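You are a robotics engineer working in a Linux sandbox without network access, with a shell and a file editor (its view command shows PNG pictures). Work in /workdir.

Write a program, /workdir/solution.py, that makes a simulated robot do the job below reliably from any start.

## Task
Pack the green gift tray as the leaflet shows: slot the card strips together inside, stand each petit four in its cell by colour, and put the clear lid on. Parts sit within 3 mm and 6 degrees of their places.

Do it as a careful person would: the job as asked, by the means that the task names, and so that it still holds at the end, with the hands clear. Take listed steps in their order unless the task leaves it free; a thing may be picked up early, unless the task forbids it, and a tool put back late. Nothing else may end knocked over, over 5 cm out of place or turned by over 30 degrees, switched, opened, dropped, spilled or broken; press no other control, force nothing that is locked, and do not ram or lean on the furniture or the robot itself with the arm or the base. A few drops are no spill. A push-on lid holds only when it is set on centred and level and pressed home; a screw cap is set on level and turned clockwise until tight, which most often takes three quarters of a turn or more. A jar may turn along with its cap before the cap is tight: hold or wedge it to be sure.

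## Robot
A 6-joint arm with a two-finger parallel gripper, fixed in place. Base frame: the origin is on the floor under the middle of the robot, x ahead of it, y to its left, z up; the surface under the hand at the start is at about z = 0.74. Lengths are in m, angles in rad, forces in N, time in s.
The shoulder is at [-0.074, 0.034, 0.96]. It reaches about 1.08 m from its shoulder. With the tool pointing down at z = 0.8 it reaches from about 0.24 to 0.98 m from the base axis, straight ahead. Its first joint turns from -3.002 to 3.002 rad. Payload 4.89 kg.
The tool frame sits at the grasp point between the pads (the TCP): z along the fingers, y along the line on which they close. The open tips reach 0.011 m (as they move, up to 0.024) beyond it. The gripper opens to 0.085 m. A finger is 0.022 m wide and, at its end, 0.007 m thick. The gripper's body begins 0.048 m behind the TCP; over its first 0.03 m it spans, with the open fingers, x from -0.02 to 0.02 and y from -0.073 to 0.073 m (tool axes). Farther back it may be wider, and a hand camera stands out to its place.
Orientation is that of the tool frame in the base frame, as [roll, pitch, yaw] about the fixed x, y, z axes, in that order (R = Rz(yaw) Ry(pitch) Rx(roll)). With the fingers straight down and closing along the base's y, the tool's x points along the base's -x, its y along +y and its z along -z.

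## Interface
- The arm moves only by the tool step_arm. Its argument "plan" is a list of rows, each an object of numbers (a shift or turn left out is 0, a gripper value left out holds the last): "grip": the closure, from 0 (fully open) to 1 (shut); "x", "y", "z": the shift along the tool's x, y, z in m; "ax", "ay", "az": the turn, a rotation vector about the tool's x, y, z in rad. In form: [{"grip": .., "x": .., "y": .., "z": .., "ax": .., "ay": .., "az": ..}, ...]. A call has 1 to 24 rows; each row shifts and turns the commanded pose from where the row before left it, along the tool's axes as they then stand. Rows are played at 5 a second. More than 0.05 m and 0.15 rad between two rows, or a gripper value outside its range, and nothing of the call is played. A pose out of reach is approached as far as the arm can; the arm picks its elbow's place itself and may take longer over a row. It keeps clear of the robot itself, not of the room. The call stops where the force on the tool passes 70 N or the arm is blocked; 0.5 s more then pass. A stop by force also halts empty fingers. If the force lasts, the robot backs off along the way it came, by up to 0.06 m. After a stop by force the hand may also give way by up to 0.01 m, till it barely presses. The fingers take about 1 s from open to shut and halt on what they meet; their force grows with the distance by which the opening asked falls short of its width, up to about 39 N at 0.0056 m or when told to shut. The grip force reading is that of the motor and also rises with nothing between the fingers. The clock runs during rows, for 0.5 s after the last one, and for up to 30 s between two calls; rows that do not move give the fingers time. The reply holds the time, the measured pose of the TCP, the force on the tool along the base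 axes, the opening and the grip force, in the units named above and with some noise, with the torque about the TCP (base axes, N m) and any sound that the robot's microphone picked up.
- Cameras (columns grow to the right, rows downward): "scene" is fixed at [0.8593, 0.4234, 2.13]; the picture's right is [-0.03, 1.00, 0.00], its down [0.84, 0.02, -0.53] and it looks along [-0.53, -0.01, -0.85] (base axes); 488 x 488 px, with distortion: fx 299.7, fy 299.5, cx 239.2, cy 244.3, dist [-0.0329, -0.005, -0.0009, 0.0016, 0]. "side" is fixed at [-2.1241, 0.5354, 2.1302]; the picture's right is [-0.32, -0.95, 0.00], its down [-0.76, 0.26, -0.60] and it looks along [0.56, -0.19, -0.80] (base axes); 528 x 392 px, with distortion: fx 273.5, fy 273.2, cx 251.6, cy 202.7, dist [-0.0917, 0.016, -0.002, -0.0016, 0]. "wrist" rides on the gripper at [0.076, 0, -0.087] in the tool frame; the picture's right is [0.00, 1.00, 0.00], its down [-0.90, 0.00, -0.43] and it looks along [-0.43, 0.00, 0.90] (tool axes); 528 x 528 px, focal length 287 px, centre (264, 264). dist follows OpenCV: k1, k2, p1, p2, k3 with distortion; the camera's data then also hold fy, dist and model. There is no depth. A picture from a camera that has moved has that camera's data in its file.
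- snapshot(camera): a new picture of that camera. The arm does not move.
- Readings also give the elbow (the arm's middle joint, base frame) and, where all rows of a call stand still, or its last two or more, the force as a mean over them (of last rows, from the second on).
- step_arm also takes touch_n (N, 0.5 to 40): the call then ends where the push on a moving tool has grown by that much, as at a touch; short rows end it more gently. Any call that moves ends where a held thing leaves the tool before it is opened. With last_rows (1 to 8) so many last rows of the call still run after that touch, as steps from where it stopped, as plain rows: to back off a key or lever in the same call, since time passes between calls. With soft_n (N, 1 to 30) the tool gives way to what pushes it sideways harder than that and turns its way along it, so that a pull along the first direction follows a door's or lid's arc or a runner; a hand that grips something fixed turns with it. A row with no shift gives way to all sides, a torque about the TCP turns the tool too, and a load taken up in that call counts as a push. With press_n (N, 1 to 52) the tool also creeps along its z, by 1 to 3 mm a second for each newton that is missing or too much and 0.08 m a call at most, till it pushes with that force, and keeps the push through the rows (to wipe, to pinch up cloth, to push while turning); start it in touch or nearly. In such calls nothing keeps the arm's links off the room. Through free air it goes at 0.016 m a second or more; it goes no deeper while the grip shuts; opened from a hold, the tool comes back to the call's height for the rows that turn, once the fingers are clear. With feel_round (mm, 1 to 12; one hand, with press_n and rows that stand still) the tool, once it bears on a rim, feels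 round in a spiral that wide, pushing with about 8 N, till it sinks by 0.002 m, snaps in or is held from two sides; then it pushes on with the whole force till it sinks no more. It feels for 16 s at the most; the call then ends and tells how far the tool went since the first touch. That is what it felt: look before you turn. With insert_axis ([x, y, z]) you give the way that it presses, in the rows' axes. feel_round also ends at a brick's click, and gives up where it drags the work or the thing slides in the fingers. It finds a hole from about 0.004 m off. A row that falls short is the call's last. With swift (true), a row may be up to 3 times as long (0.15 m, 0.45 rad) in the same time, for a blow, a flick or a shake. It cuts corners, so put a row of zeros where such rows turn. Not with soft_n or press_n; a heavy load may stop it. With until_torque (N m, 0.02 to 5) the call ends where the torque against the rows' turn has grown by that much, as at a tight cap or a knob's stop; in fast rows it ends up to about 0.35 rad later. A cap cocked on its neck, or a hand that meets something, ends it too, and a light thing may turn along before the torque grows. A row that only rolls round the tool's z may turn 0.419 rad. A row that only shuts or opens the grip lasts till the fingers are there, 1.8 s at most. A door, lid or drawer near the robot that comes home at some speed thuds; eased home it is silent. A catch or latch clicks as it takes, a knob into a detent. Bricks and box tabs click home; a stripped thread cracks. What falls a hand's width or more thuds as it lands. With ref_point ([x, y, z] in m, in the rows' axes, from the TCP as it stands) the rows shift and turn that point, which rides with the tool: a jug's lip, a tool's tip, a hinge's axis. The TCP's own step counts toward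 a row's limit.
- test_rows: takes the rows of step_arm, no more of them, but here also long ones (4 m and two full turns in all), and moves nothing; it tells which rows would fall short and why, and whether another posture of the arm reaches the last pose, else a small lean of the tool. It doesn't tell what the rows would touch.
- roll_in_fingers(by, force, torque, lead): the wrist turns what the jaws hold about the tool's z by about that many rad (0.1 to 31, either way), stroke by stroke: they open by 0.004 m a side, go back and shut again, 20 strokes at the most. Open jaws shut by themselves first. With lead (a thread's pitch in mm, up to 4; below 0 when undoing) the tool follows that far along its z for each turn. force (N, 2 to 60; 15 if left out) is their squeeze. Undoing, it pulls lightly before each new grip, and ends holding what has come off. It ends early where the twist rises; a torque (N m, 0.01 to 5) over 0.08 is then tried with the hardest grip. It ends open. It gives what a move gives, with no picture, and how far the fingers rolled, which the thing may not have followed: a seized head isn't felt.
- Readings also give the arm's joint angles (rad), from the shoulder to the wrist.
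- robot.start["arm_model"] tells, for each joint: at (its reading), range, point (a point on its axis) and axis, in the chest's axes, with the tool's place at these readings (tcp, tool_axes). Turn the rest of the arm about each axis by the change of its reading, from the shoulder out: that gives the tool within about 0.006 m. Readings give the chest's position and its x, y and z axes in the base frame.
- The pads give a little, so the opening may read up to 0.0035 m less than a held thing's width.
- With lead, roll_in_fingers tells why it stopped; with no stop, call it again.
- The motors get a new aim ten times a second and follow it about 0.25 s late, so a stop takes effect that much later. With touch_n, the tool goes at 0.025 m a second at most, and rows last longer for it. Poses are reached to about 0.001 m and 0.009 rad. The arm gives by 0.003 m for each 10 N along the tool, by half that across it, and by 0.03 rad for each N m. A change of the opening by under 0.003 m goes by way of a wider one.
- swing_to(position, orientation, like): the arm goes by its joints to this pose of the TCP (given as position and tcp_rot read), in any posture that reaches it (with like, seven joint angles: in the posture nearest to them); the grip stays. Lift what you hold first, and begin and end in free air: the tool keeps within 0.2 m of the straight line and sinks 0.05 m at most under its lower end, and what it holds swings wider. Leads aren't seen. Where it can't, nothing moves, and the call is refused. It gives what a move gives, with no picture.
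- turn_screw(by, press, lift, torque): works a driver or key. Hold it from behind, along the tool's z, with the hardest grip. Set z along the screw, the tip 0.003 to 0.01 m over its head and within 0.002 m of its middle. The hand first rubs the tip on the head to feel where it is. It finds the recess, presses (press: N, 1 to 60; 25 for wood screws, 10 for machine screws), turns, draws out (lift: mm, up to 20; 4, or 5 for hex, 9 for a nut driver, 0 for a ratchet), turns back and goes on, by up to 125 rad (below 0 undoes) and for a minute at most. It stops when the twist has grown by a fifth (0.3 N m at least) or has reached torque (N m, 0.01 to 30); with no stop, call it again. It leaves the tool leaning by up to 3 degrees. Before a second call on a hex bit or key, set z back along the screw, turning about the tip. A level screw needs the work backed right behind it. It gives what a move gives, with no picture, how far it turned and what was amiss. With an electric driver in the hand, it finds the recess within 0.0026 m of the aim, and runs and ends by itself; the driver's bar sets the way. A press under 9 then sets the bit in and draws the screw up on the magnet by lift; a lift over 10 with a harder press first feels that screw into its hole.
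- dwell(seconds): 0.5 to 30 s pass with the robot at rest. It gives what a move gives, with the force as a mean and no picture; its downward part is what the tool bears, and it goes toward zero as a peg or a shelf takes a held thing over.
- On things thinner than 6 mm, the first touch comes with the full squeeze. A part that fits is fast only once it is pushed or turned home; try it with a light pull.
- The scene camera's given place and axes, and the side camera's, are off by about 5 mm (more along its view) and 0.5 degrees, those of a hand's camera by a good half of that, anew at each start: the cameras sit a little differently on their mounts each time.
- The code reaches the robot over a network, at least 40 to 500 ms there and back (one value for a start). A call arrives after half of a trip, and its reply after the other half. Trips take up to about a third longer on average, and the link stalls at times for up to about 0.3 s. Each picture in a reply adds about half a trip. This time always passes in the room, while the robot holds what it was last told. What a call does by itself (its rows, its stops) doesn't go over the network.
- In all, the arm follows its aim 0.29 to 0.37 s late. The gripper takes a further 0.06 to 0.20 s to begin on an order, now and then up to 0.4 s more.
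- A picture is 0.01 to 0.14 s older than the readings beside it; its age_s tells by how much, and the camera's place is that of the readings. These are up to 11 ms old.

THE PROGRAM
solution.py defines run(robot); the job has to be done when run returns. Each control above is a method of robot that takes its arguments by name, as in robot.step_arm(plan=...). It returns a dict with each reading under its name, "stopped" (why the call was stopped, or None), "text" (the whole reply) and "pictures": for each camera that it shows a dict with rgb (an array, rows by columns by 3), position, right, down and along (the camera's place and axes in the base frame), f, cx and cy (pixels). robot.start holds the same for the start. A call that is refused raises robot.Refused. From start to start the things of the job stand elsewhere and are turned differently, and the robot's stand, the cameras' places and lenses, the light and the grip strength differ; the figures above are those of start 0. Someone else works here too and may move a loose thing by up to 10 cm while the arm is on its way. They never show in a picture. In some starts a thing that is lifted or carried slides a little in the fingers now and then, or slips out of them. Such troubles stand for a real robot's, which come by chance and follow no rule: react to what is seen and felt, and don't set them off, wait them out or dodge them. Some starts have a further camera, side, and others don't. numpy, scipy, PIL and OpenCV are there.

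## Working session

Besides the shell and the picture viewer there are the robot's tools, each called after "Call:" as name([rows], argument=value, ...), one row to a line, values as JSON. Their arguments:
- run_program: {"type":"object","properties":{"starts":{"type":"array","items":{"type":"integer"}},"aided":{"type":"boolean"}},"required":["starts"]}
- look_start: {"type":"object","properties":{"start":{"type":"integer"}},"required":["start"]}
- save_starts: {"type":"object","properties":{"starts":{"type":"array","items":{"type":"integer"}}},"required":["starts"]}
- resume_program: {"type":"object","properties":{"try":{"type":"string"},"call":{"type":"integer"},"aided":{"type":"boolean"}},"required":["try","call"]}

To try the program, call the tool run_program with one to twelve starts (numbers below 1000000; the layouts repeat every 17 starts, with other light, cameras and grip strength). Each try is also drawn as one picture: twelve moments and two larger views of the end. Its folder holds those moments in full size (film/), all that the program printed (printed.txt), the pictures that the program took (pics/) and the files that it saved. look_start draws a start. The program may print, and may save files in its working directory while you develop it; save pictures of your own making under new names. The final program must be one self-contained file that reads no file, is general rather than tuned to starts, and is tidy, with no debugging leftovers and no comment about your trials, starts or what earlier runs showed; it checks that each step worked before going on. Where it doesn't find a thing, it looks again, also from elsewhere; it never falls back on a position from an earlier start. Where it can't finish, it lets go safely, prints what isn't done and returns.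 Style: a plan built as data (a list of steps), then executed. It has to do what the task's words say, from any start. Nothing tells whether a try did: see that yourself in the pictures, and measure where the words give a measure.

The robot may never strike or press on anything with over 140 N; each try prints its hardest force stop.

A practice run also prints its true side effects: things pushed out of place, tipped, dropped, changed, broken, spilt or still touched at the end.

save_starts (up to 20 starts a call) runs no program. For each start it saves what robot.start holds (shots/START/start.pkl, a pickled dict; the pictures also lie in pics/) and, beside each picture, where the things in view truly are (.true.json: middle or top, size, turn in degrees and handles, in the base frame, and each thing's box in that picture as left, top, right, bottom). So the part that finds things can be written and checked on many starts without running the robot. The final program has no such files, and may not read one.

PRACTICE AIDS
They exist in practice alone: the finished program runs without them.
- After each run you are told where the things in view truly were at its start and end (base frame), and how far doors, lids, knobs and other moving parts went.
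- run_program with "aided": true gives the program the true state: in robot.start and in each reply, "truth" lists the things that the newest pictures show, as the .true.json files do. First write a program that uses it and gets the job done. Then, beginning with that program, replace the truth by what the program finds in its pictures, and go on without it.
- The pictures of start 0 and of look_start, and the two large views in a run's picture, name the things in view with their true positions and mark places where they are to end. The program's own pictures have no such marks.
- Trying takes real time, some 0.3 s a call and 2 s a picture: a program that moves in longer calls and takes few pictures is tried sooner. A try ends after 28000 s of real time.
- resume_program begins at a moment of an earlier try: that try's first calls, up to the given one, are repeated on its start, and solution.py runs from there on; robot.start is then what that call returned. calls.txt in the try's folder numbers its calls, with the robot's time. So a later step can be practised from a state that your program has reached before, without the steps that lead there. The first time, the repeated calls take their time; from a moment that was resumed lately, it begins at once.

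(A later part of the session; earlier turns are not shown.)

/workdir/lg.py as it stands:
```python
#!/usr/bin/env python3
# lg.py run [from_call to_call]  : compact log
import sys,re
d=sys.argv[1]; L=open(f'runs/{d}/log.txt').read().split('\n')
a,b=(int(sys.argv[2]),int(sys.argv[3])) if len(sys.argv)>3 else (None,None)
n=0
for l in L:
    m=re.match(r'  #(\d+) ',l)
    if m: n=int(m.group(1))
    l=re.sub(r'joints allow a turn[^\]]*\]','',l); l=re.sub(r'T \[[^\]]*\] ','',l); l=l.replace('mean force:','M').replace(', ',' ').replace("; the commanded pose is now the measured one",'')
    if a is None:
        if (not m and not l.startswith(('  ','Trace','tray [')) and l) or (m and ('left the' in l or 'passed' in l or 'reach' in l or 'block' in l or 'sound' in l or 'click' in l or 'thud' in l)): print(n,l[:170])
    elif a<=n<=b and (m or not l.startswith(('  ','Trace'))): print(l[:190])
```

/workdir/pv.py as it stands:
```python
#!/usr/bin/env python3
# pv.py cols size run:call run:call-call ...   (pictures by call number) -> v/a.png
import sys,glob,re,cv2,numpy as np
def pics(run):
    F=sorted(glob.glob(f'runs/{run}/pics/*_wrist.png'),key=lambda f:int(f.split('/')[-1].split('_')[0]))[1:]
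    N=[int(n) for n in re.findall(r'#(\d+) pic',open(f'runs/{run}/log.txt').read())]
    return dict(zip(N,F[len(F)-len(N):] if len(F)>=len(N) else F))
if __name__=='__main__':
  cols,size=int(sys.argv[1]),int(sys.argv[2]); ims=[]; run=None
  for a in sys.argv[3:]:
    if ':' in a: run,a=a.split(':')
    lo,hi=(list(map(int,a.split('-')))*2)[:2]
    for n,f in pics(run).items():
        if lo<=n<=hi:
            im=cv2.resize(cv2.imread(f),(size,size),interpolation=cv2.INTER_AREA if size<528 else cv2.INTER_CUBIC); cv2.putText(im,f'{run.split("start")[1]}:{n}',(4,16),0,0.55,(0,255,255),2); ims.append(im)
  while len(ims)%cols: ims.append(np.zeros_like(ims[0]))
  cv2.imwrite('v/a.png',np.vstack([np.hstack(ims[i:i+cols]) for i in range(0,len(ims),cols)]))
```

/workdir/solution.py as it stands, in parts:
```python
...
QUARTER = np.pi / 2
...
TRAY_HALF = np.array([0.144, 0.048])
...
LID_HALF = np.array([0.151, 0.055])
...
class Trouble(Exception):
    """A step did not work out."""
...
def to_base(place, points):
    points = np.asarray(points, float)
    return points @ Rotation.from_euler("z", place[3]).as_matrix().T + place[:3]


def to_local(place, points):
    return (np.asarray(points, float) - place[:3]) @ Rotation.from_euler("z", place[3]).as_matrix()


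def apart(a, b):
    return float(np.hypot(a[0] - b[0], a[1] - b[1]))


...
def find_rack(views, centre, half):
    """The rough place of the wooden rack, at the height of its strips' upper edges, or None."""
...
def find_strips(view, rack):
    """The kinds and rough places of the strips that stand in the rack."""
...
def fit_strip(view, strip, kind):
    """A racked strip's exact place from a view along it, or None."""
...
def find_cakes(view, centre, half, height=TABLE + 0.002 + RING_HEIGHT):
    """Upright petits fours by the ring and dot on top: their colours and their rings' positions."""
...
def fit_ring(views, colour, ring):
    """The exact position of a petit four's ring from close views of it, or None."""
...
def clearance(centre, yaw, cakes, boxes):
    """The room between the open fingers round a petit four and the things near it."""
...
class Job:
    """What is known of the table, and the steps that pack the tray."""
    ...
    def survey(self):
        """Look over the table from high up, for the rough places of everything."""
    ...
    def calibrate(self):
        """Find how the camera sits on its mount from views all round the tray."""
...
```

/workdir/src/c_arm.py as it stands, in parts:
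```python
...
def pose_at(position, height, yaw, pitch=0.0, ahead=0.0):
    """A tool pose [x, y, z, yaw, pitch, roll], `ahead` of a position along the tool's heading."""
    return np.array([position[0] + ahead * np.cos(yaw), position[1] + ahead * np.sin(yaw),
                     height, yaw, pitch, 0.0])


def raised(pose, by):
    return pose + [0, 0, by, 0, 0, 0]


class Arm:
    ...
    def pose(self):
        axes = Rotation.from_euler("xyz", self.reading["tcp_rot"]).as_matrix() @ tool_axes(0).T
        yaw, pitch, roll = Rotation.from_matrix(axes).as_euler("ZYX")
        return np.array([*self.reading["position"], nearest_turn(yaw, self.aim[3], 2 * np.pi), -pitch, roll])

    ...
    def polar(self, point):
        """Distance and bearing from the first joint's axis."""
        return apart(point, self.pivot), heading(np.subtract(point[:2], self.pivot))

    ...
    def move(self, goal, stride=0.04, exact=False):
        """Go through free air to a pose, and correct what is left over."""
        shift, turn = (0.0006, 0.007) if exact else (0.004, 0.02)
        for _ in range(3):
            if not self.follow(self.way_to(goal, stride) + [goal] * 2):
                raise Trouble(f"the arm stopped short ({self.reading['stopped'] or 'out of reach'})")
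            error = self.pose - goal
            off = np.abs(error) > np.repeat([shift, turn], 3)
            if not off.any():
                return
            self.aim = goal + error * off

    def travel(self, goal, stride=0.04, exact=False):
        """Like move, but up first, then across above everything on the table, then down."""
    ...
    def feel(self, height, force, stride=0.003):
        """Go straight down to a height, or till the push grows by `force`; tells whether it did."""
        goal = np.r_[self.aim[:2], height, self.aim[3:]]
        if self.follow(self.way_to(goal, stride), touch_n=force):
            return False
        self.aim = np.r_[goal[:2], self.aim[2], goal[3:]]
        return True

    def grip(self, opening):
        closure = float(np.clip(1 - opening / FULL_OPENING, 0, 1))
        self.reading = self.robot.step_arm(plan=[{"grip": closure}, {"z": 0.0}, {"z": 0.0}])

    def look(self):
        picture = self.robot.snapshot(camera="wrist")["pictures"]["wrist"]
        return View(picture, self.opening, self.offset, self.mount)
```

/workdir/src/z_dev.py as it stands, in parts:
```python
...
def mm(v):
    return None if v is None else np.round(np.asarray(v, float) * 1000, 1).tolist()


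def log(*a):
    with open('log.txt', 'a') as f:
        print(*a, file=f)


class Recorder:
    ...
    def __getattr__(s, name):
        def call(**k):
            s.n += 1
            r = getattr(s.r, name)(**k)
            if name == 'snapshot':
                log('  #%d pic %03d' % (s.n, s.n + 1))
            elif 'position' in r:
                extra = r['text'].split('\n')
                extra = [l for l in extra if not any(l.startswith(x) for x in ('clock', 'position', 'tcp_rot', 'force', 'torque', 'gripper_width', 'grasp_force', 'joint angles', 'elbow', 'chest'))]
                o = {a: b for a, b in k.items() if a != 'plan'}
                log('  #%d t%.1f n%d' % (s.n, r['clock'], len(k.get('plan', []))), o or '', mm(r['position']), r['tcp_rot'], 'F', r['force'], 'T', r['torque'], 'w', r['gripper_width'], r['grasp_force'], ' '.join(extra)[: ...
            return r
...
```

View /workdir/v/a.png

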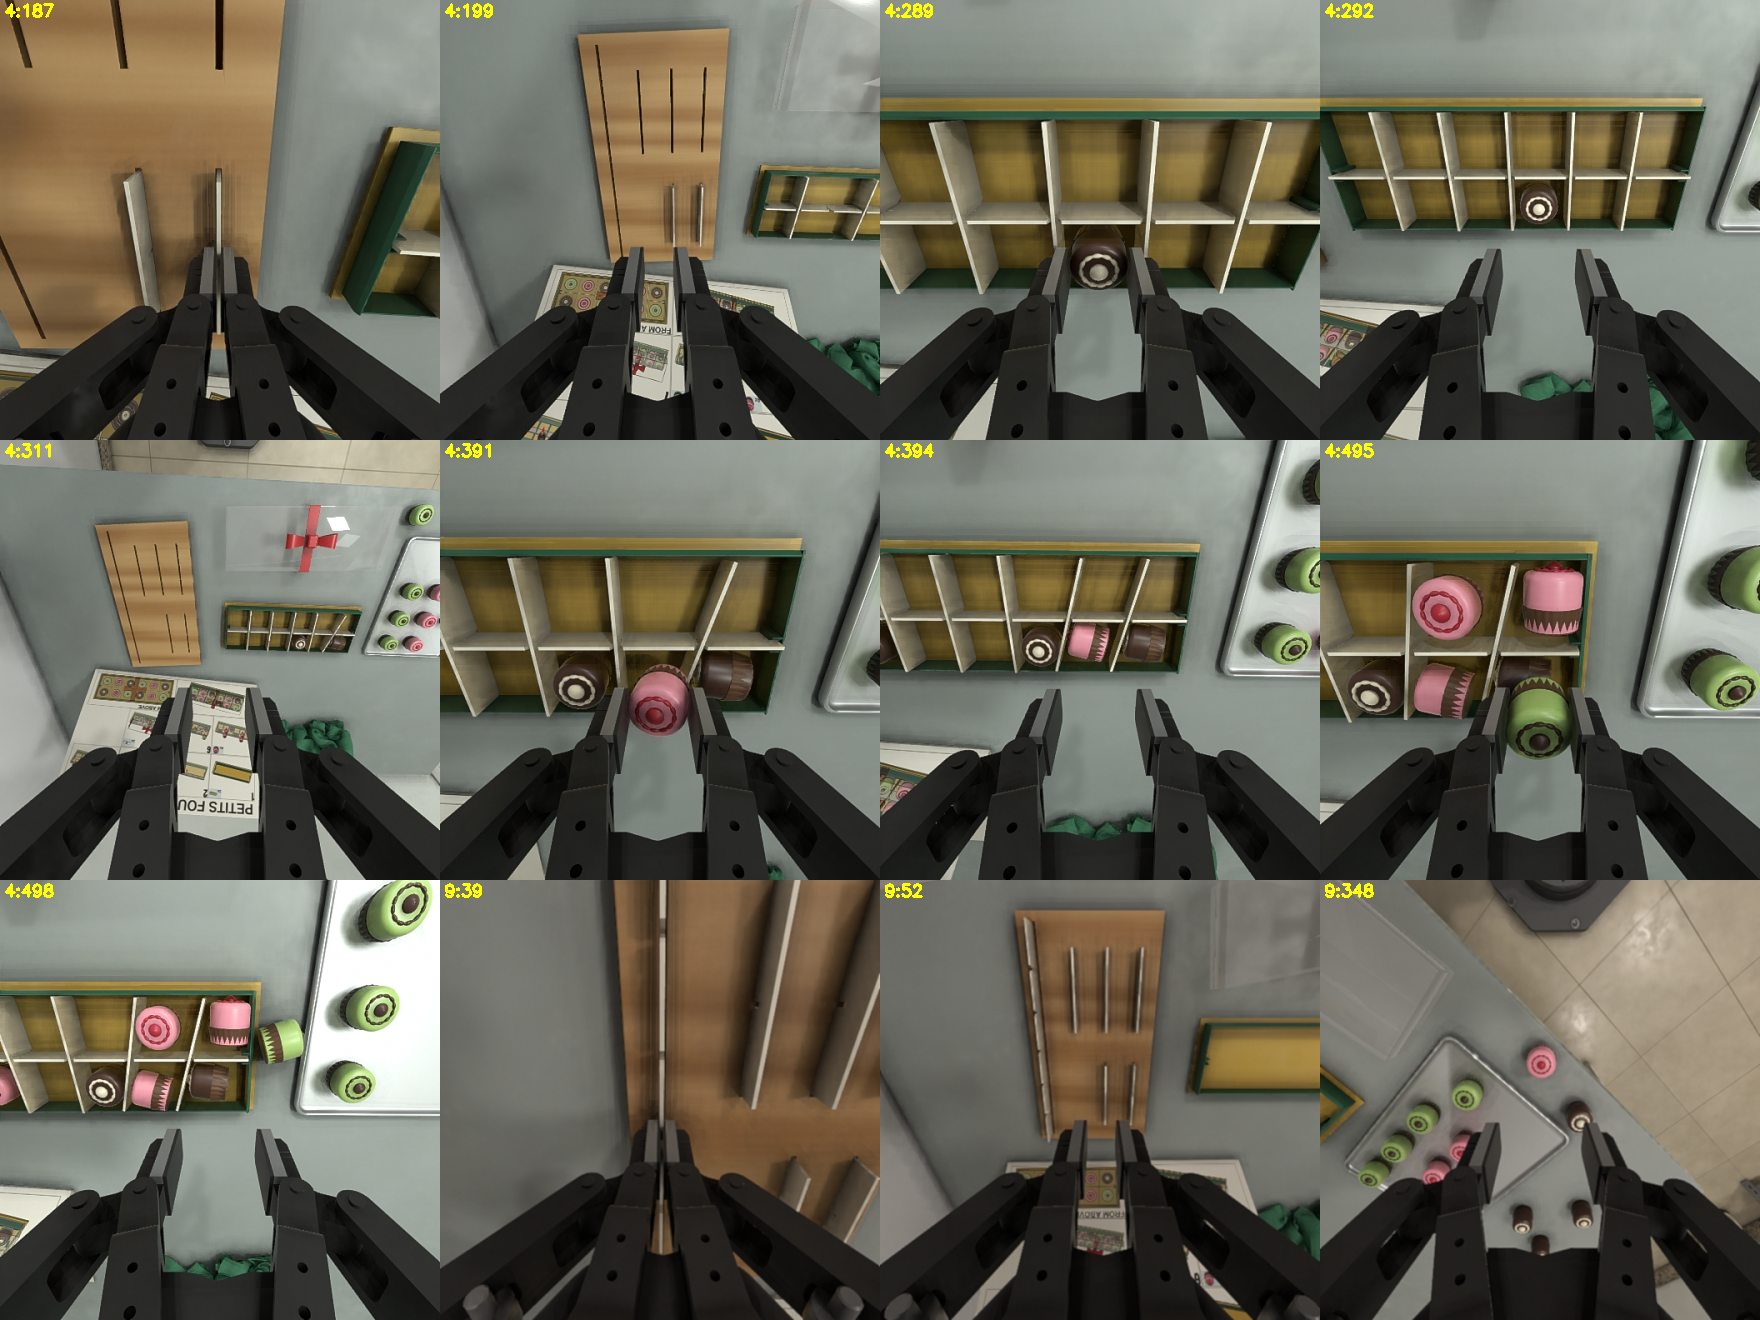

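```bash
cd /workdir && for r in 009_start4 009_start9; do ./lg.py $r 1 700 | grep -A1 "touch_n': 8" | grep -B1 -v "touch_n\|^--" | grep -v "^--" | sed 's/\[-*3\.1[^]]*\]//' | cut -c1-170; done; ./lg.py 009_start4 570 606 | sed 's/\[-*3\.1[^]]*\]//' | cut -c1-130 | tail -32
```

```text
  #58 t101.3 n3 {'touch_n': 8} [372.8 581.4 782.7]  F [-0.3 -0.8 4.6] w 0.0021 15.2 
  #59 t102.9 n3  [372.9 581.5 782.7]  F [0.5 -0.4 4.7] w 0.0021 15.4 M [-0.89 -0.3 4.1] 
  #94 t157.8 n3 {'touch_n': 8} [374.2 582.2 794.0]  F [-0.4 -0.4 1.1] w 0.0016 14.8  stopped in row 3: the force on the tool changed by as much as was asked; the commande
  #95 t159.3 n3  [374.2 582.3 794.0]  F [0.5 0.0 1.3] w 0.0016 15.9 M [0.05 0.18 0.95] 
  #131 t214.3 n3 {'touch_n': 8} [303.0 649.1 794.0]  F [0.8 0.0 0.5] w 0.0021 15.8  stopped in row 3: the force on the tool changed by as much as was asked; the commanded
  #132 t215.8 n3  [302.9 649.0 794.1]  F [-0.8 0.4 2.1] w 0.0021 15.3 M [0.19 -0.02 1.66] 
  #168 t269.4 n3 {'touch_n': 8} [442.3 514.7 793.9]  F [0.4 0.2 0.1] w 0.002 15.5  stopped in row 3: the force on the tool changed by as much as was asked; the commanded
  #169 t271.0 n3  [441.6 514.1 793.9]  F [-0.6 0.7 2.2] w 0.002 15.7 M [-0.2 0.54 2.27] 
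  #227 t365.1 n3 {'touch_n': 8} [339.1 613.7 793.2]  F [-3.9 -4.7 22.7] w 0.0021 15.3 
  #228 t366.6 n3  [339.1 614.1 793.4]  F [-3.2 -4.7 22.5] w 0.0021 15.6 M [-3.48 -5.31 23.21] 
  #264 t420.3 n3 {'touch_n': 8} [409.3 550.5 794.1]  F [0.1 -1.0 1.5] w 0.0023 15.6  stopped in row 3: the force on the tool changed by as much as was asked; the commande
  #265 t421.9 n3  [409.3 550.4 794.1]  F [0.3 -0.1 0.9] w 0.0023 15.1 M [-0.08 -0.01 1.07] 
  #93 t179.3 n3 {'touch_n': 8} [427.2 435.4 785.3]  F [-1.4 -1.6 6.9] w 0.0021 33.3 
  #94 t180.9 n3  [427.4 435.6 784.8]  F [-1.8 -2.1 6.3] w 0.0021 33.2 M [-1.55 -1.3 6.7] 
  #131 t242.6 n3 {'touch_n': 8} [366.3 510.7 783.8]  F [-0.3 0.3 4.5] w 0.002 32.7 
  #132 t244.2 n3  [366.4 510.8 783.8]  F [-1.2 0.4 4.6] w 0.002 33.2 M [-0.71 -0.61 4.53] 
  #170 t305.5 n3 {'touch_n': 8} [484.7 359.1 784.1]  F [-0.4 0.3 4.9] w 0.0019 32.4 
  #171 t307.2 n3  [484.8 359.2 784.1]  F [-0.6 -0.4 4.2] w 0.0019 33.2 M [-0.91 -0.36 4.76] 
  #207 t365.2 n3 {'touch_n': 8} [397.4 472.5 781.5]  F [-1.6 -1.1 5.4] w 0.002 33.1 
  #208 t366.9 n3  [397.6 472.6 781.5]  F [-0.8 -0.1 6.9] w 0.002 33.5 M [-1.36 -1.14 5.76] 
  #246 t428.5 n3 {'touch_n': 8} [455.6 398.3 783.2]  F [-1.2 -1.1 2.7] w 0.0017 32.9 
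  #247 t430.2 n3  [455.6 398.3 783.2]  F [0.0 0.6 3.4] w 0.0017 32.9 M [-0.41 -0.11 3.47] 
held None
  #577 t1000.2 n9  [376.1 581.0 848.8]  F [1.1 0.9 -0.2] w 0.022 20.9 M [0.54 -0.03 -0.46] 
  #578 t1001.7 n3  [373.7 580.0 850.3]  F [0.2 -0.6 -0.8] w 0.022 20.0 M [-0.06 -0.24 -0.56] 
  #579 t1003.2 n3  [374.5 582.1 849.0]  F [0.1 -0.4 -0.8] w 0.022 21.2 M [0.03 0.2 -0.69] 
  #580 pic 581
  #581 t1005.5 n5 {'touch_n': 30} [373.3 582.4 840.8]  F [0.6 -0.7 -0.9] w 0.022 20.6 
  #582 t1006.9 n2 {'touch_n': 30} [373.3 582.5 838.4]  F [0.3 -0.3 -0.4] w 0.022 20.6 
  #583 t1008.2 n2 {'touch_n': 30} [373.4 582.5 836.5]  F [-0.4 -0.3 -0.5] w 0.022 20.6 
  #584 t1009.5 n2 {'touch_n': 30} [374.4 582.2 834.2]  F [-0.2 0.0 0.1] w 0.022 20.8 
  #585 t1010.9 n2 {'touch_n': 30} [373.3 582.4 832.2]  F [0.8 0.5 -0.7] w 0.022 20.4 
  #586 t1012.2 n2 {'touch_n': 30} [373.7 582.1 831.1]  F [0.9 -1.0 0.7] w 0.022 20.9 
  #587 t1013.5 n2 {'touch_n': 30} [373.8 581.8 829.0]  F [0.6 -0.4 -0.4] w 0.022 20.6 
  #588 t1014.9 n2 {'touch_n': 30} [374.2 582.4 826.9]  F [-0.3 -1.0 -0.1] w 0.022 20.8 
  #589 t1016.2 n2 {'touch_n': 30} [374.4 582.4 824.7]  F [0.4 -0.3 -0.8] w 0.022 21.0 
  #590 t1017.5 n2 {'touch_n': 30} [374.4 582.2 823.3]  F [-0.2 0.2 -0.5] w 0.022 20.3 
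  #591 t1018.9 n2 {'touch_n': 30} [374.4 582.1 821.2]  F [0.6 -0.7 -0.6] w 0.022 20.8 
  #592 t1020.2 n2 {'touch_n': 30} [374.6 582.7 818.2]  F [0.5 0.2 0.1] w 0.022 20.8 
  #593 t1021.5 n2 {'touch_n': 30} [374.0 581.6 816.2]  F [-0.8 -0.1 -0.2] w 0.022 20.6 
  #594 t1022.9 n2 {'touch_n': 30} [374.2 581.7 814.6]  F [0.0 0.4 1.6] w 0.022 20.7 
  #595 t1024.2 n2 {'touch_n': 30} [374.2 581.6 814.5]  F [-1.3 0.2 4.4] w 0.022 20.6 
  #596 t1025.5 n2 {'touch_n': 30} [374.6 582.7 814.4]  F [-1.1 -0.2 8.8] w 0.022 20.9 
  #597 t1026.9 n2 {'touch_n': 30} [374.7 582.7 814.4]  F [-1.0 0.5 12.8] w 0.022 20.6 
  #598 t1028.2 n2 {'touch_n': 30} [374.7 582.8 814.3]  F [-0.4 -4.7 16.8] w 0.022 20.9 
  #599 t1029.6 n2 {'touch_n': 30} [374.7 583.0 814.3]  F [0.3 -1.3 21.1] w 0.022 20.9 
  #600 t1031.0 n2 {'touch_n': 30} [374.7 583.1 814.2]  F [-0.6 -3.7 23.8] w 0.022 21.2 
  #601 t1032.3 n2 {'touch_n': 30} [374.9 583.4 812.8]  F [-1.2 -3.4 27.0] w 0.022 20.7 
  #602 pic 603
  #603 t1035.7 n3  [374.9 583.5 812.9]  F [0.3 -0.4 -0.3] w 0.0357 0.0 M [0.1 0.15 0.22] 
  #604 t1038.0 n7  [374.2 582.5 860.5]  F [-0.2 -0.4 0.2] w 0.0357 0.1 M [-0.1 0.05 0.37] 
  #605 pic 606
lid end [374.7 583.9 787.2 -775.0] [374.5 581.4 740.0 -775.8]
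  #606 t1039.8 n2  [373.9 582.5 869.8]  F [-0.2 -0.1 -0.1] w 0.0357 0.1 
```

```bash
cd /workdir && ./lg.py 009_start9 529 566 | sed 's/\[-*3\.1[^]]*\]//' | cut -c1-130 | grep -v "^  #5[34][0-9] .*touch" ; ./pv.py 4 440 009_start4:567-608 009_start9:529-535
```

```text
  #529 pic 530
gripped [-0.8 -0.7 -26.2] [299.2 320.4 783.2 -717.6]
  #530 t967.8 n7  [298.5 320.0 829.0]  F [-0.2 -0.5 -0.9] w 0.022 39.2 M [0.23 -0.14 -0.48] 
  #531 t969.9 n5  [298.4 319.1 881.2]  F [0.2 0.3 0.0] w 0.022 39.0 M [-0.5 -0.16 -0.39] 
  #532 t972.7 n9  [427.8 435.4 967.5]  F [0.3 -0.5 -1.6] w 0.022 38.5 M [0.1 0.5 -0.03] 
  #533 pic 534
tray [-0.1 -0.1 0.0 1.0]
held [-0.3 -0.5 -26.5 -1.8]
  #534 t976.3 n9  [425.5 433.8 850.1]  F [-0.4 0.8 -0.5] w 0.022 39.0 M [0.13 -0.12 -0.57] 
  #535 t978.0 n3  [427.3 433.8 848.9]  F [0.9 0.6 0.7] w 0.022 38.2 M [-0.21 0.34 -0.53] 
  #536 t979.6 n3  [427.7 434.5 850.6]  F [0.9 0.1 -0.5] w 0.022 39.0 M [-0.08 0.08 -0.57] 
  #537 pic 538
  #550 t999.9 n2 {'touch_n': 30} [429.1 434.2 815.3]  F [-0.1 -1.2 0.3] w 0.022 38.9 
  #551 t1001.3 n2 {'touch_n': 30} [428.8 434.4 813.8]  F [0.0 -0.8 1.8] w 0.022 38.7 
  #552 t1002.7 n2 {'touch_n': 30} [428.7 434.8 813.8]  F [-0.6 -1.5 5.1] w 0.022 38.5 
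  #553 t1004.2 n2 {'touch_n': 30} [428.7 435.0 813.6]  F [-2.2 -5.7 11.8] w 0.022 38.5 
  #554 t1005.6 n2 {'touch_n': 30} [428.8 435.2 813.6]  F [-3.6 -3.0 16.5] w 0.022 38.5 
  #555 t1007.1 n2 {'touch_n': 30} [428.9 435.3 813.6]  F [-0.8 -2.9 17.9] w 0.022 38.7 
  #556 t1008.5 n2 {'touch_n': 30} [428.9 435.4 813.6]  F [-2.3 -1.5 23.7] w 0.022 39.4 
  #557 t1010.0 n2 {'touch_n': 30} [429.0 435.5 813.5]  F [-3.1 -5.1 28.5] w 0.022 39.3 
  #558 t1011.4 n2 {'touch_n': 30} [429.2 435.9 813.3]  F [-1.9 -5.4 34.8] w 0.022 38.4 
  #559 pic 560
  #560 t1014.9 n3  [429.2 436.2 813.5]  F [0.4 0.8 0.5] w 0.036 0.0 M [0.06 -0.12 0.01] 
  #561 t1017.3 n7  [428.0 434.2 859.8]  F [-0.7 0.1 0.8] w 0.036 0.0 M [-0.18 -0.39 0.46] 
  #562 pic 563
lid end [428.5 436.2 787.2 -912.5] [426.9 434.1 740.0 -914.8]
  #563 t1019.3 n2  [428.0 434.4 870.4]  F [-0.6 0.2 -0.3] w 0.036 0.1 
  #564 t1023.4 n15  [426.9 434.6 998.3]  F [-0.5 0.4 -1.3] w 0.036 0.1 M [0.02 0.19 0.13] 
  #565 pic 566
```

View /workdir/v/a.png

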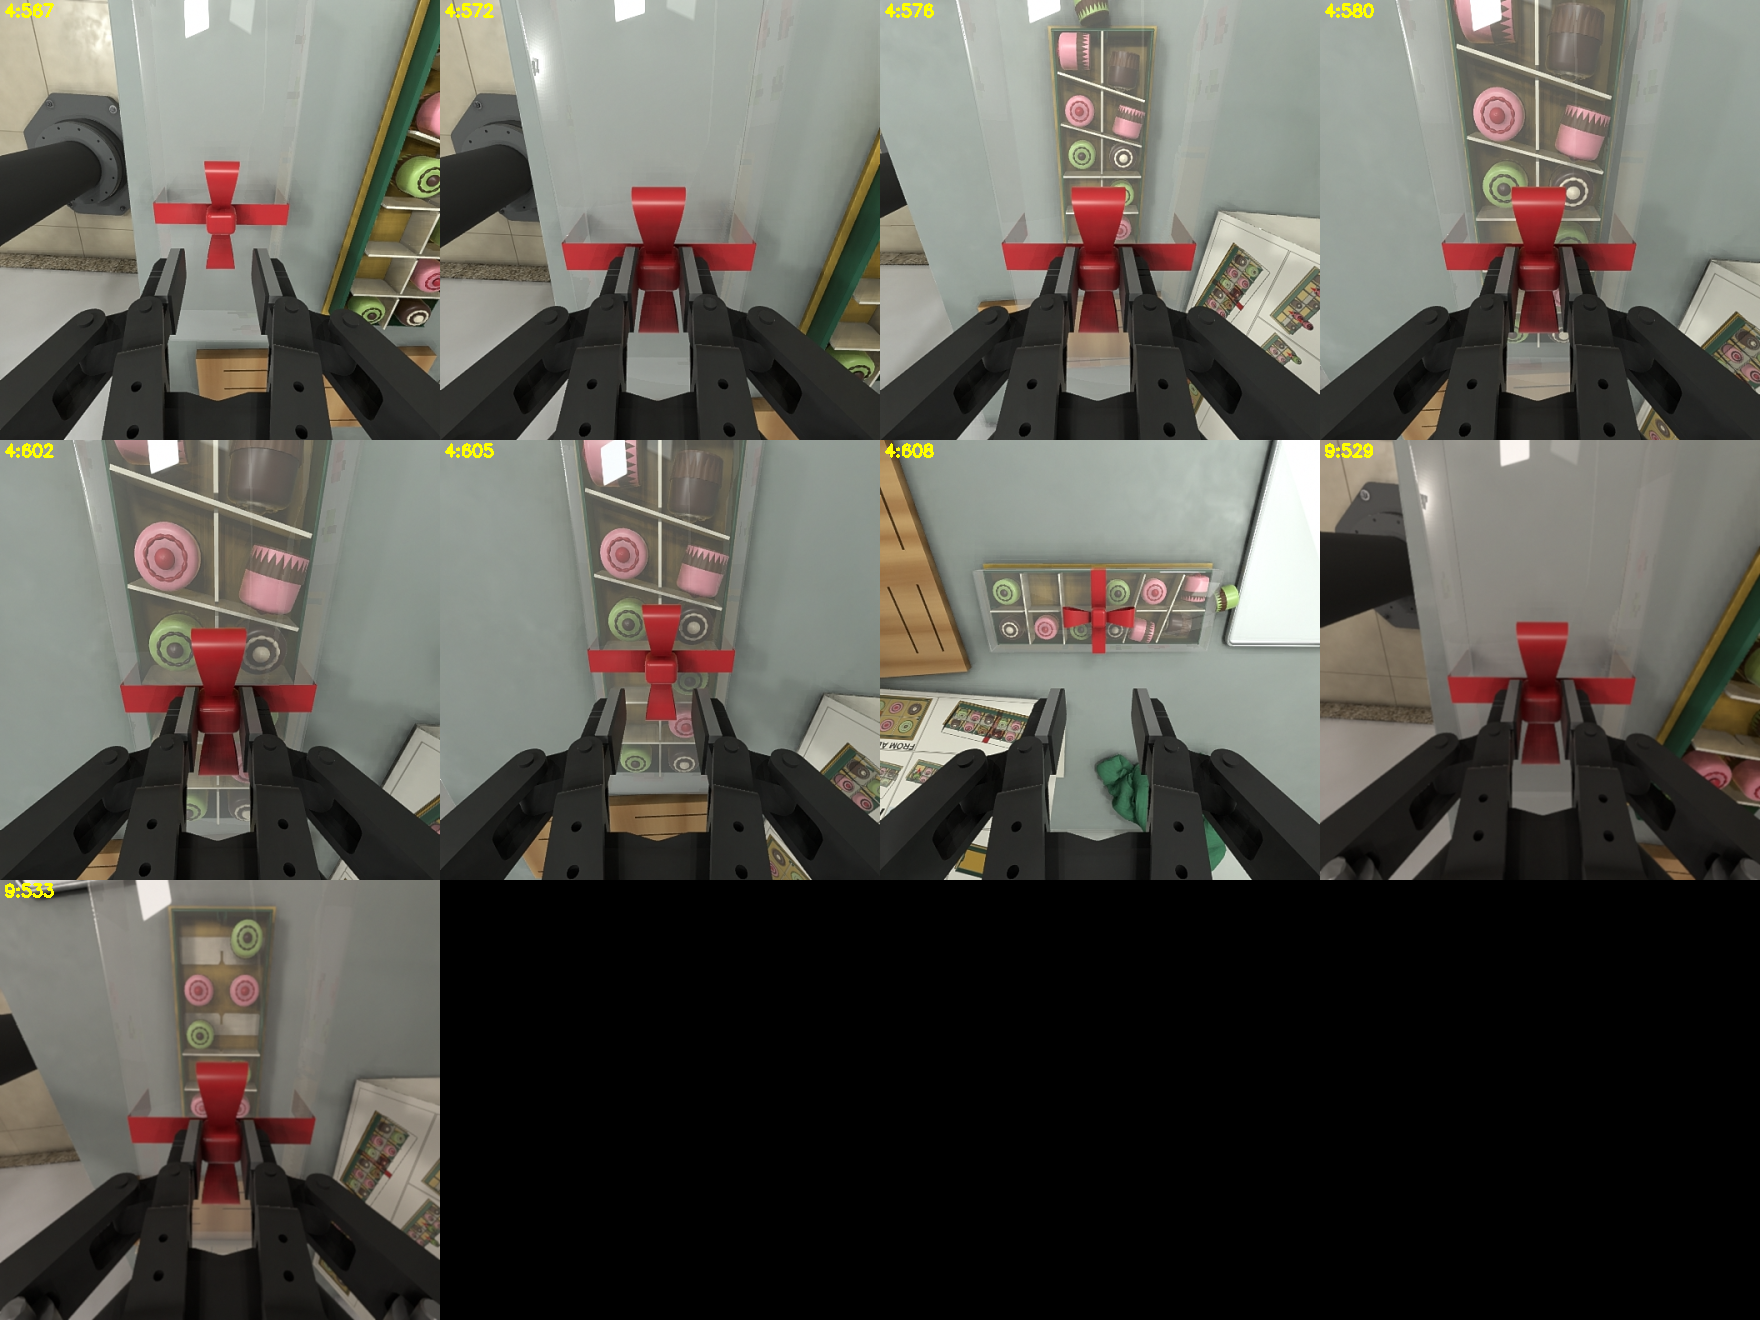

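```bash
cd /workdir && python3 - <<'E'
p='src/c_arm.py'; s=open(p).read()
s=s.replace('''        shift, turn = (0.0006, 0.007) if exact else (0.004, 0.02)
        for _ in range(3):''','''        shift, turn = (0.0011, 0.007) if exact else (0.004, 0.02)
        for _ in range(2):''')
open(p,'w').write(s)
p='src/z_dev.py'; s=open(p).read()
s=s.replace("'elbow', 'chest'))]","'elbow', 'chest', 'joints allow'))]").replace("log('  #%d pic %03d' % (s.n, s.n + 1))","log('  #%d pic' % s.n)")
open(p,'w').write(s)
E
cat > dev/ex5.py <<'E'


def run(robot):
    robot = Recorder(robot)
    job = Job(robot); arm = job.arm
    job.survey(); job.calibrate()
    def guarded(f, *a):
        try: f(*a)
        except Exception as e:
            log('FAIL', repr(e)); arm.look()
            arm.move(np.r_[arm.aim[:2], 0.95, arm.aim[3:]]); arm.grip(0.05); arm.look()
    def cake(colour, ring):
        distance, bearing = arm.polar(ring)
        if distance > 0.9: return
        others = [r for c, r in job.cakes if apart(r, ring) > 0.02]
        boxes = [(job.lid, LID_HALF), (job.tray, TRAY_HALF + 0.003)]
        yaw = bearing + max(np.radians(np.arange(-90, 91, 5)), key=lambda t: min(clearance(ring, bearing + t, others, boxes), 0.012) - 0.001 * abs(t))
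        arm.travel(pose_at(ring, 0.85, yaw)); arm.grip(0.044)
        low = arm.look()
        ring = min((r for c, r in find_cakes(low, ring, 0.1) if c == colour), key=lambda r: apart(r, ring))
        ring = fit_ring([low], colour, ring)
        grasp = pose_at(ring, ring[2] - 0.031 + 0.010 + 0.023, yaw)
        arm.move(pose_at(ring, 0.81, yaw), exact=True)
        if arm.feel(grasp[2], 2, 0.005): raise Trouble('met')
        arm.grip(0.0)
        held = to_local(arm.pose[:4], ring); log('gripped', colour, mm(held), arm.opening, arm.reading['grasp_force'])
        def inhand():
            v = arm.look(); here = np.r_[v.tcp, arm.pose[3]]
            f = [r for c, r in find_cakes(v, to_base(here, held), 0.03, to_base(here, held)[2]) if c == colour]
            seen = fit_ring([v], colour, f[0] if f else to_base(here, held))
            log('INHAND', mm(None if seen is None else to_local(here, seen) - held), arm.opening)
        arm.travel(pose_at(to_base(job.tray, [0, 0, 0]), 0.87, job.tray[3] + QUARTER), 0.03); inhand()
        arm.travel(raised(grasp, 0.03), 0.03); inhand()
        arm.feel(grasp[2] - 0.003, 2, 0.005); log('down', mm(arm.pose[2] - grasp[2]))
        arm.grip(0.044); arm.move(raised(grasp, 0.05))
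    def strip(kind, place):
        arm.travel(pose_at(place, 0.97 if kind == 'long' else 0.86, place[3])); arm.grip(0.016)
        s = fit_strip(arm.look(), place, kind)
        grasp = pose_at(s, 0.7805, s[3], ahead=0 if kind == 'long' else 0.022)
        arm.travel(raised(grasp, 0.025), exact=True)
        if arm.feel(grasp[2], 3, 0.005): raise Trouble('met')
        arm.grip(0); log('gripped', kind, arm.opening, arm.reading['grasp_force']); arm.look()
        arm.move(raised(grasp, 0.02), 0.005)
        arm.travel(pose_at(job.tray, 0.87, job.tray[3] + QUARTER), 0.03); arm.look()
        arm.travel(raised(grasp, 0.025), 0.03, exact=True); arm.look()
        arm.feel(grasp[2] - 0.003, 2, 0.003); log('down', mm(arm.pose[2] - grasp[2]))
        arm.grip(0.016); arm.move(raised(grasp, 0.05))
    arm.travel(pose_at(job.rack, 1.0, job.rack[3])); v = arm.look()
    job.rack = find_rack([v], job.rack, 0.33)
    for kind, place in find_strips(v, job.rack): guarded(strip, kind, place)
    for colour, ring in list(job.cakes): guarded(cake, colour, ring)
    arm.move(np.r_[arm.aim[:2], 0.95, arm.aim[3:]])
E
cat src/*.py dev/ex5.py > solution.py
```

```text
(no output)
```

Call:
run_program(starts=[4,9,0,1,2,3])

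```text
start 4: the program ran to its end; ended at 685 s after 380 calls; force stops 0; side effects: none; picture: runs/010_start4/film.png
truly, at the start (base frame, m): green gift tray middle [0.373, 0.581, 0.752], turned -44.0 degrees; long card strip middle [0.605, 0.294, 0.759], turned 50.0 degrees; short card strip middle [0.465, 0.321, 0.759], turned 50.0 degrees; short card strip middle [0.495, 0.295, 0.759], turned 50.0 degrees; short card strip middle [0.526, 0.27, 0.759], turned 50.0 degrees; short card strip middle [0.555, 0.428, 0.759], turned 50.0 degrees; short card strip middle [0.585, 0.403, 0.759], turned 50.0 degrees; brown chocolate petit four middle [-0.1, 0.772, 0.757], turned 150.0 degrees; pink raspberry petit four middle [-0.007, 0.638, 0.757], turned 131.0 degrees; green pistachio petit four middle [0.075, 0.549, 0.757], turned 2.0 degrees; brown chocolate petit four middle [-0.035, 0.838, 0.757], turned -37.0 degrees; pink raspberry petit four middle [0.095, 0.718, 0.761], turned -45.0 degrees; green pistachio petit four middle [0.138, 0.675, 0.761], turned -45.0 degrees; green pistachio petit four middle [0.18, 0.718, 0.761], turned -45.0 degrees; pink raspberry petit four middle [0.138, 0.76, 0.761], turned -45.0 degrees; brown chocolate petit four middle [0.095, 0.803, 0.761], turned -45.0 degrees
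truly, at the end (base frame, m): green gift tray middle [0.373, 0.581, 0.752], turned -44.0 degrees; long card strip middle [0.604, 0.302, 0.763], turned 50.0 degrees; short card strip middle [0.462, 0.323, 0.767], turned 51.0 degrees; short card strip middle [0.521, 0.277, 0.767], turned 50.0 degrees; short card strip middle [0.554, 0.431, 0.767], turned 50.0 degrees; short card strip middle [0.579, 0.406, 0.759], turned 50.0 degrees; brown chocolate petit four middle [-0.1, 0.774, 0.757], turned 150.0 degrees; pink raspberry petit four middle [0.317, 0.646, 0.76], turned -8.0 degrees; green pistachio petit four middle [0.075, 0.55, 0.757], turned 2.0 degrees; brown chocolate petit four middle [-0.036, 0.842, 0.757], turned -37.0 degrees; pink raspberry petit four middle [0.097, 0.718, 0.761], turned -45.0 degrees; green pistachio petit four middle [0.14, 0.676, 0.761], turned -45.0 degrees; green pistachio petit four middle [0.182, 0.719, 0.761], turned -45.0 degrees; pink raspberry petit four middle [0.14, 0.762, 0.761], turned -45.0 degrees; brown chocolate petit four middle [0.097, 0.803, 0.761], turned -47.0 degrees; green pistachio petit four middle [0.224, 0.762, 0.761], turned -45.0 degrees

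start 9: the program ran to its end; ended at 701 s after 363 calls; force stops 0; side effects: none; picture: runs/010_start9/film.png
truly, at the start (base frame, m): green gift tray middle [0.428, 0.435, 0.752], turned 128.0 degrees; long card strip middle [0.642, 0.133, 0.759], turned 38.0 degrees; short card strip middle [0.509, 0.188, 0.759], turned 38.0 degrees; short card strip middle [0.534, 0.157, 0.759], turned 38.0 degrees; short card strip middle [0.559, 0.125, 0.759], turned 38.0 degrees; short card strip middle [0.619, 0.275, 0.759], turned 38.0 degrees; short card strip middle [0.644, 0.243, 0.759], turned 38.0 degrees; brown chocolate petit four middle [0.021, 0.537, 0.757], turned -21.0 degrees; pink raspberry petit four middle [0.066, 0.465, 0.757], turned 29.0 degrees; green pistachio petit four middle [0.151, 0.503, 0.761], turned -75.0 degrees; brown chocolate petit four middle [0.005, 0.71, 0.757], turned -101.0 degrees; pink raspberry petit four middle [0.166, 0.576, 0.761], turned -45.0 degrees; green pistachio petit four middle [0.209, 0.534, 0.761], turned -45.0 degrees; green pistachio petit four middle [0.251, 0.576, 0.761], turned -45.0 degrees; pink raspberry petit four middle [0.209, 0.619, 0.761], turned -45.0 degrees; brown chocolate petit four middle [0.07, 0.793, 0.757], turned 33.0 degrees
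truly, at the end (base frame, m): green gift tray middle [0.428, 0.435, 0.752], turned 128.0 degrees; long card strip middle [0.646, 0.125, 0.755], turned 38.0 degrees; brown chocolate petit four middle [0.02, 0.537, 0.757], turned -10.0 degrees; pink raspberry petit four middle [0.067, 0.465, 0.757], turned 39.0 degrees; green pistachio petit four middle [0.152, 0.503, 0.761], turned -76.0 degrees; brown chocolate petit four middle [0.005, 0.711, 0.757], turned -100.0 degrees; pink raspberry petit four middle [0.165, 0.578, 0.761], turned -46.0 degrees; green pistachio petit four middle [0.209, 0.534, 0.761], turned -47.0 degrees; green pistachio petit four middle [0.249, 0.577, 0.761], turned -46.0 degrees; pink raspberry petit four middle [0.21, 0.618, 0.761], turned -48.0 degrees; brown chocolate petit four middle [0.099, 0.859, 0.757], turned 33.0 degrees; green pistachio petit four middle [0.294, 0.618, 0.761], turned -46.0 degrees; pink raspberry petit four middle [0.251, 0.661, 0.761], turned -46.0 degrees; brown chocolate petit four middle [0.096, 0.72, 0.757], turned 160.0 degrees; clear lid with a red bow middle [0.299, 0.32, 0.771], turned -41.0 degrees; steel sweets pan middle [0.187, 0.598, 0.745], turned -45.0 degrees

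start 0: the program ran to its end; ended at 663 s after 362 calls; force stops 0; side effects: none; picture: runs/010_start0/film.png
truly, at the start (base frame, m): green gift tray middle [0.364, 0.574, 0.752], turned -58.0 degrees; long card strip middle [0.556, 0.255, 0.759], turned 36.0 degrees; short card strip middle [0.425, 0.314, 0.759], turned 36.0 degrees; short card strip middle [0.538, 0.397, 0.759], turned 36.0 degrees; short card strip middle [0.562, 0.365, 0.759], turned 36.0 degrees; brown chocolate petit four middle [-0.067, 0.815, 0.757], turned -46.0 degrees; pink raspberry petit four middle [0.017, 0.597, 0.757], turned -35.0 degrees; green pistachio petit four middle [0.063, 0.54, 0.757], turned 94.0 degrees; brown chocolate petit four middle [-0.008, 0.872, 0.757], turned -34.0 degrees; pink raspberry petit four middle [0.095, 0.718, 0.761], turned -45.0 degrees; green pistachio petit four middle [0.154, 0.669, 0.761], turned -82.0 degrees; green pistachio petit four middle [0.18, 0.718, 0.761], turned -45.0 degrees; pink raspberry petit four middle [0.138, 0.76, 0.761], turned -45.0 degrees; brown chocolate petit four middle [0.095, 0.803, 0.761], turned -45.0 degrees; green pistachio petit four middle [0.235, 0.767, 0.761], turned -78.0 degrees; pink raspberry petit four middle [0.18, 0.803, 0.761], turned -45.0 degrees
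truly, at the end (base frame, m): green gift tray middle [0.364, 0.574, 0.752], turned -58.0 degrees; long card strip middle [0.556, 0.255, 0.759], turned 36.0 degrees; short card strip middle [0.538, 0.398, 0.759], turned 36.0 degrees; green pistachio petit four middle [0.062, 0.54, 0.757], turned 93.0 degrees; brown chocolate petit four middle [-0.008, 0.872, 0.757], turned -34.0 degrees; pink raspberry petit four middle [0.097, 0.717, 0.761], turned -46.0 degrees; green pistachio petit four middle [0.154, 0.668, 0.761], turned -82.0 degrees; green pistachio petit four middle [0.181, 0.718, 0.761], turned -45.0 degrees; pink raspberry petit four middle [0.138, 0.76, 0.761], turned -45.0 degrees; brown chocolate petit four middle [0.094, 0.803, 0.761], turned -46.0 degrees; green pistachio petit four middle [0.236, 0.766, 0.761], turned -79.0 degrees; pink raspberry petit four middle [0.181, 0.803, 0.761], turned -45.0 degrees; brown chocolate petit four middle [0.128, 0.856, 0.761], turned -41.0 degrees; clear lid with a red bow middle [0.239, 0.445, 0.771], turned -44.0 degrees; steel sweets pan middle [0.117, 0.739, 0.745], turned -45.0 degrees; green staff t-shirt middle [0.54, 0.954, 0.784], its own corners (two of the hem, then the upper outer ends) [[0.48, 0.882, 0.743], [0.535, 0.975, 0.742], [0.575, 0.806, 0.752], [0.449, 0.947, 0.741]], the middle of its top edge [0.641, 1.009, 0.745], 12% lying open

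start 1: the program ran to its end; ended at 601 s after 382 calls; force stops 0; side effects: none; picture: runs/010_start1/film.png
truly, at the start (base frame, m): green gift tray middle [0.523, 0.598, 0.752], turned -49.0 degrees; long card strip middle [0.706, 0.298, 0.759], turned 45.0 degrees; short card strip middle [0.568, 0.337, 0.759], turned 45.0 degrees; short card strip middle [0.596, 0.309, 0.759], turned 45.0 degrees; short card strip middle [0.624, 0.281, 0.759], turned 45.0 degrees; short card strip middle [0.667, 0.436, 0.759], turned 45.0 degrees; short card strip middle [0.695, 0.408, 0.759], turned 45.0 degrees; brown chocolate petit four middle [0.074, 0.787, 0.757], turned 41.0 degrees; pink raspberry petit four middle [0.094, 0.674, 0.757], turned -118.0 degrees; green pistachio petit four middle [0.176, 0.563, 0.757], turned -84.0 degrees; brown chocolate petit four middle [0.18, 0.77, 0.761], turned -68.0 degrees; pink raspberry petit four middle [0.231, 0.696, 0.761], turned 171.0 degrees; green pistachio petit four middle [0.299, 0.669, 0.761], turned 77.0 degrees; green pistachio petit four middle [0.322, 0.718, 0.761], turned -45.0 degrees; pink raspberry petit four middle [0.279, 0.76, 0.761], turned -45.0 degrees; brown chocolate petit four middle [0.239, 0.817, 0.761], turned -133.0 degrees
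truly, at the end (base frame, m): green gift tray middle [0.523, 0.598, 0.752], turned -49.0 degrees; long card strip middle [0.714, 0.289, 0.755], turned 45.0 degrees; short card strip middle [0.567, 0.336, 0.759], turned 45.0 degrees; short card strip middle [0.595, 0.307, 0.759], turned 45.0 degrees; short card strip middle [0.536, 0.541, 0.759], turned 35.0 degrees; short card strip middle [0.663, 0.435, 0.767], turned 45.0 degrees; short card strip middle [0.698, 0.411, 0.763], turned 45.0 degrees; brown chocolate petit four middle [0.075, 0.788, 0.757], turned 44.0 degrees; pink raspberry petit four middle [0.092, 0.675, 0.757], turned -118.0 degrees; green pistachio petit four middle [0.176, 0.563, 0.757], turned -84.0 degrees; brown chocolate petit four middle [0.18, 0.77, 0.761], turned -68.0 degrees; pink raspberry petit four middle [0.231, 0.693, 0.761], turned 177.0 degrees; green pistachio petit four middle [0.299, 0.67, 0.761], turned 83.0 degrees; green pistachio petit four middle [0.323, 0.719, 0.761], turned -45.0 degrees; pink raspberry petit four middle [0.278, 0.763, 0.761], turned -46.0 degrees; brown chocolate petit four middle [0.239, 0.817, 0.761], turned -133.0 degrees

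start 2: the program ran to its end; ended at 569 s after 349 calls; force stops 0; side effects: none; picture: runs/010_start2/film.png
truly, at the start (base frame, m): green gift tray middle [0.544, 0.58, 0.752], turned -63.0 degrees; long card strip middle [0.752, 0.293, 0.759], turned 53.0 degrees; short card strip middle [0.61, 0.312, 0.759], turned 53.0 degrees; short card strip middle [0.642, 0.288, 0.759], turned 53.0 degrees; short card strip middle [0.674, 0.264, 0.759], turned 53.0 degrees; short card strip middle [0.694, 0.424, 0.759], turned 53.0 degrees; short card strip middle [0.726, 0.4, 0.759], turned 53.0 degrees; brown chocolate petit four middle [0.033, 0.747, 0.757], turned -119.0 degrees; pink raspberry petit four middle [0.136, 0.651, 0.757], turned -118.0 degrees; green pistachio petit four middle [0.237, 0.633, 0.761], turned -45.0 degrees; brown chocolate petit four middle [0.194, 0.76, 0.761], turned -45.0 degrees; pink raspberry petit four middle [0.237, 0.718, 0.761], turned -45.0 degrees; green pistachio petit four middle [0.279, 0.675, 0.761], turned -45.0 degrees; green pistachio petit four middle [0.322, 0.718, 0.761], turned -45.0 degrees; pink raspberry petit four middle [0.279, 0.76, 0.761], turned -45.0 degrees; brown chocolate petit four middle [0.121, 0.946, 0.757], turned -17.0 degrees
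truly, at the end (base frame, m): green gift tray middle [0.544, 0.58, 0.752], turned -63.0 degrees; long card strip middle [0.761, 0.284, 0.755], turned 53.0 degrees; short card strip middle [0.696, 0.425, 0.759], turned 52.0 degrees; short card strip middle [0.726, 0.399, 0.759], turned 53.0 degrees; brown chocolate petit four middle [0.034, 0.745, 0.757], turned -119.0 degrees; pink raspberry petit four middle [0.136, 0.65, 0.757], turned -118.0 degrees; green pistachio petit four middle [0.524, 0.657, 0.761], turned -34.0 degrees; brown chocolate petit four middle [0.194, 0.76, 0.761], turned -49.0 degrees; pink raspberry petit four middle [0.237, 0.717, 0.761], turned -49.0 degrees; green pistachio petit four middle [0.279, 0.675, 0.761], turned -46.0 degrees; green pistachio petit four middle [0.321, 0.717, 0.761], turned -45.0 degrees; pink raspberry petit four middle [0.279, 0.759, 0.761], turned -51.0 degrees; brown chocolate petit four middle [0.121, 0.946, 0.757], turned -17.0 degrees; green pistachio petit four middle [0.352, 0.768, 0.761], turned 128.0 degrees; pink raspberry petit four middle [0.321, 0.804, 0.761], turned -44.0 degrees; brown chocolate petit four middle [0.256, 0.85, 0.761], turned 48.0 degrees

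start 3: the program ran to its end; ended at 723 s after 384 calls; force stops 0; side effects: none; picture: runs/010_start3/film.png
truly, at the start (base frame, m): green gift tray middle [0.417, 0.418, 0.752], turned -43.0 degrees; long card strip middle [0.675, 0.165, 0.759], turned 57.0 degrees; short card strip middle [0.532, 0.174, 0.759], turned 57.0 degrees; short card strip middle [0.566, 0.152, 0.759], turned 57.0 degrees; short card strip middle [0.599, 0.131, 0.759], turned 57.0 degrees; short card strip middle [0.609, 0.292, 0.759], turned 57.0 degrees; short card strip middle [0.642, 0.27, 0.759], turned 57.0 degrees; brown chocolate petit four middle [0.081, 0.576, 0.761], turned -45.0 degrees; pink raspberry petit four middle [0.073, 0.491, 0.757], turned 73.0 degrees; green pistachio petit four middle [0.123, 0.446, 0.757], turned -60.0 degrees; brown chocolate petit four middle [0.068, 0.701, 0.757], turned 101.0 degrees; pink raspberry petit four middle [0.166, 0.576, 0.761], turned -45.0 degrees; green pistachio petit four middle [0.18, 0.509, 0.761], turned 167.0 degrees; green pistachio petit four middle [0.251, 0.576, 0.761], turned -45.0 degrees; pink raspberry petit four middle [0.209, 0.619, 0.761], turned -45.0 degrees; brown chocolate petit four middle [0.166, 0.661, 0.761], turned -45.0 degrees
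truly, at the end (base frame, m): green gift tray middle [0.417, 0.418, 0.752], turned -43.0 degrees; long card strip middle [0.662, 0.172, 0.755], turned 57.0 degrees; short card strip middle [0.532, 0.175, 0.767], turned 57.0 degrees; short card strip middle [0.562, 0.154, 0.759], turned 57.0 degrees; short card strip middle [0.597, 0.133, 0.759], turned 57.0 degrees; short card strip middle [0.607, 0.293, 0.759], turned 57.0 degrees; short card strip middle [0.639, 0.272, 0.759], turned 57.0 degrees; brown chocolate petit four middle [0.082, 0.577, 0.761], turned -45.0 degrees; pink raspberry petit four middle [0.073, 0.493, 0.757], turned 73.0 degrees; green pistachio petit four middle [0.124, 0.447, 0.757], turned -56.0 degrees; brown chocolate petit four middle [0.068, 0.701, 0.757], turned 101.0 degrees; pink raspberry petit four middle [0.352, 0.475, 0.761], turned -79.0 degrees; green pistachio petit four middle [0.179, 0.509, 0.761], turned 167.0 degrees; green pistachio petit four middle [0.251, 0.576, 0.761], turned -53.0 degrees; pink raspberry petit four middle [0.209, 0.619, 0.761], turned -45.0 degrees; brown chocolate petit four middle [0.166, 0.661, 0.761], turned -45.0 degrees
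```

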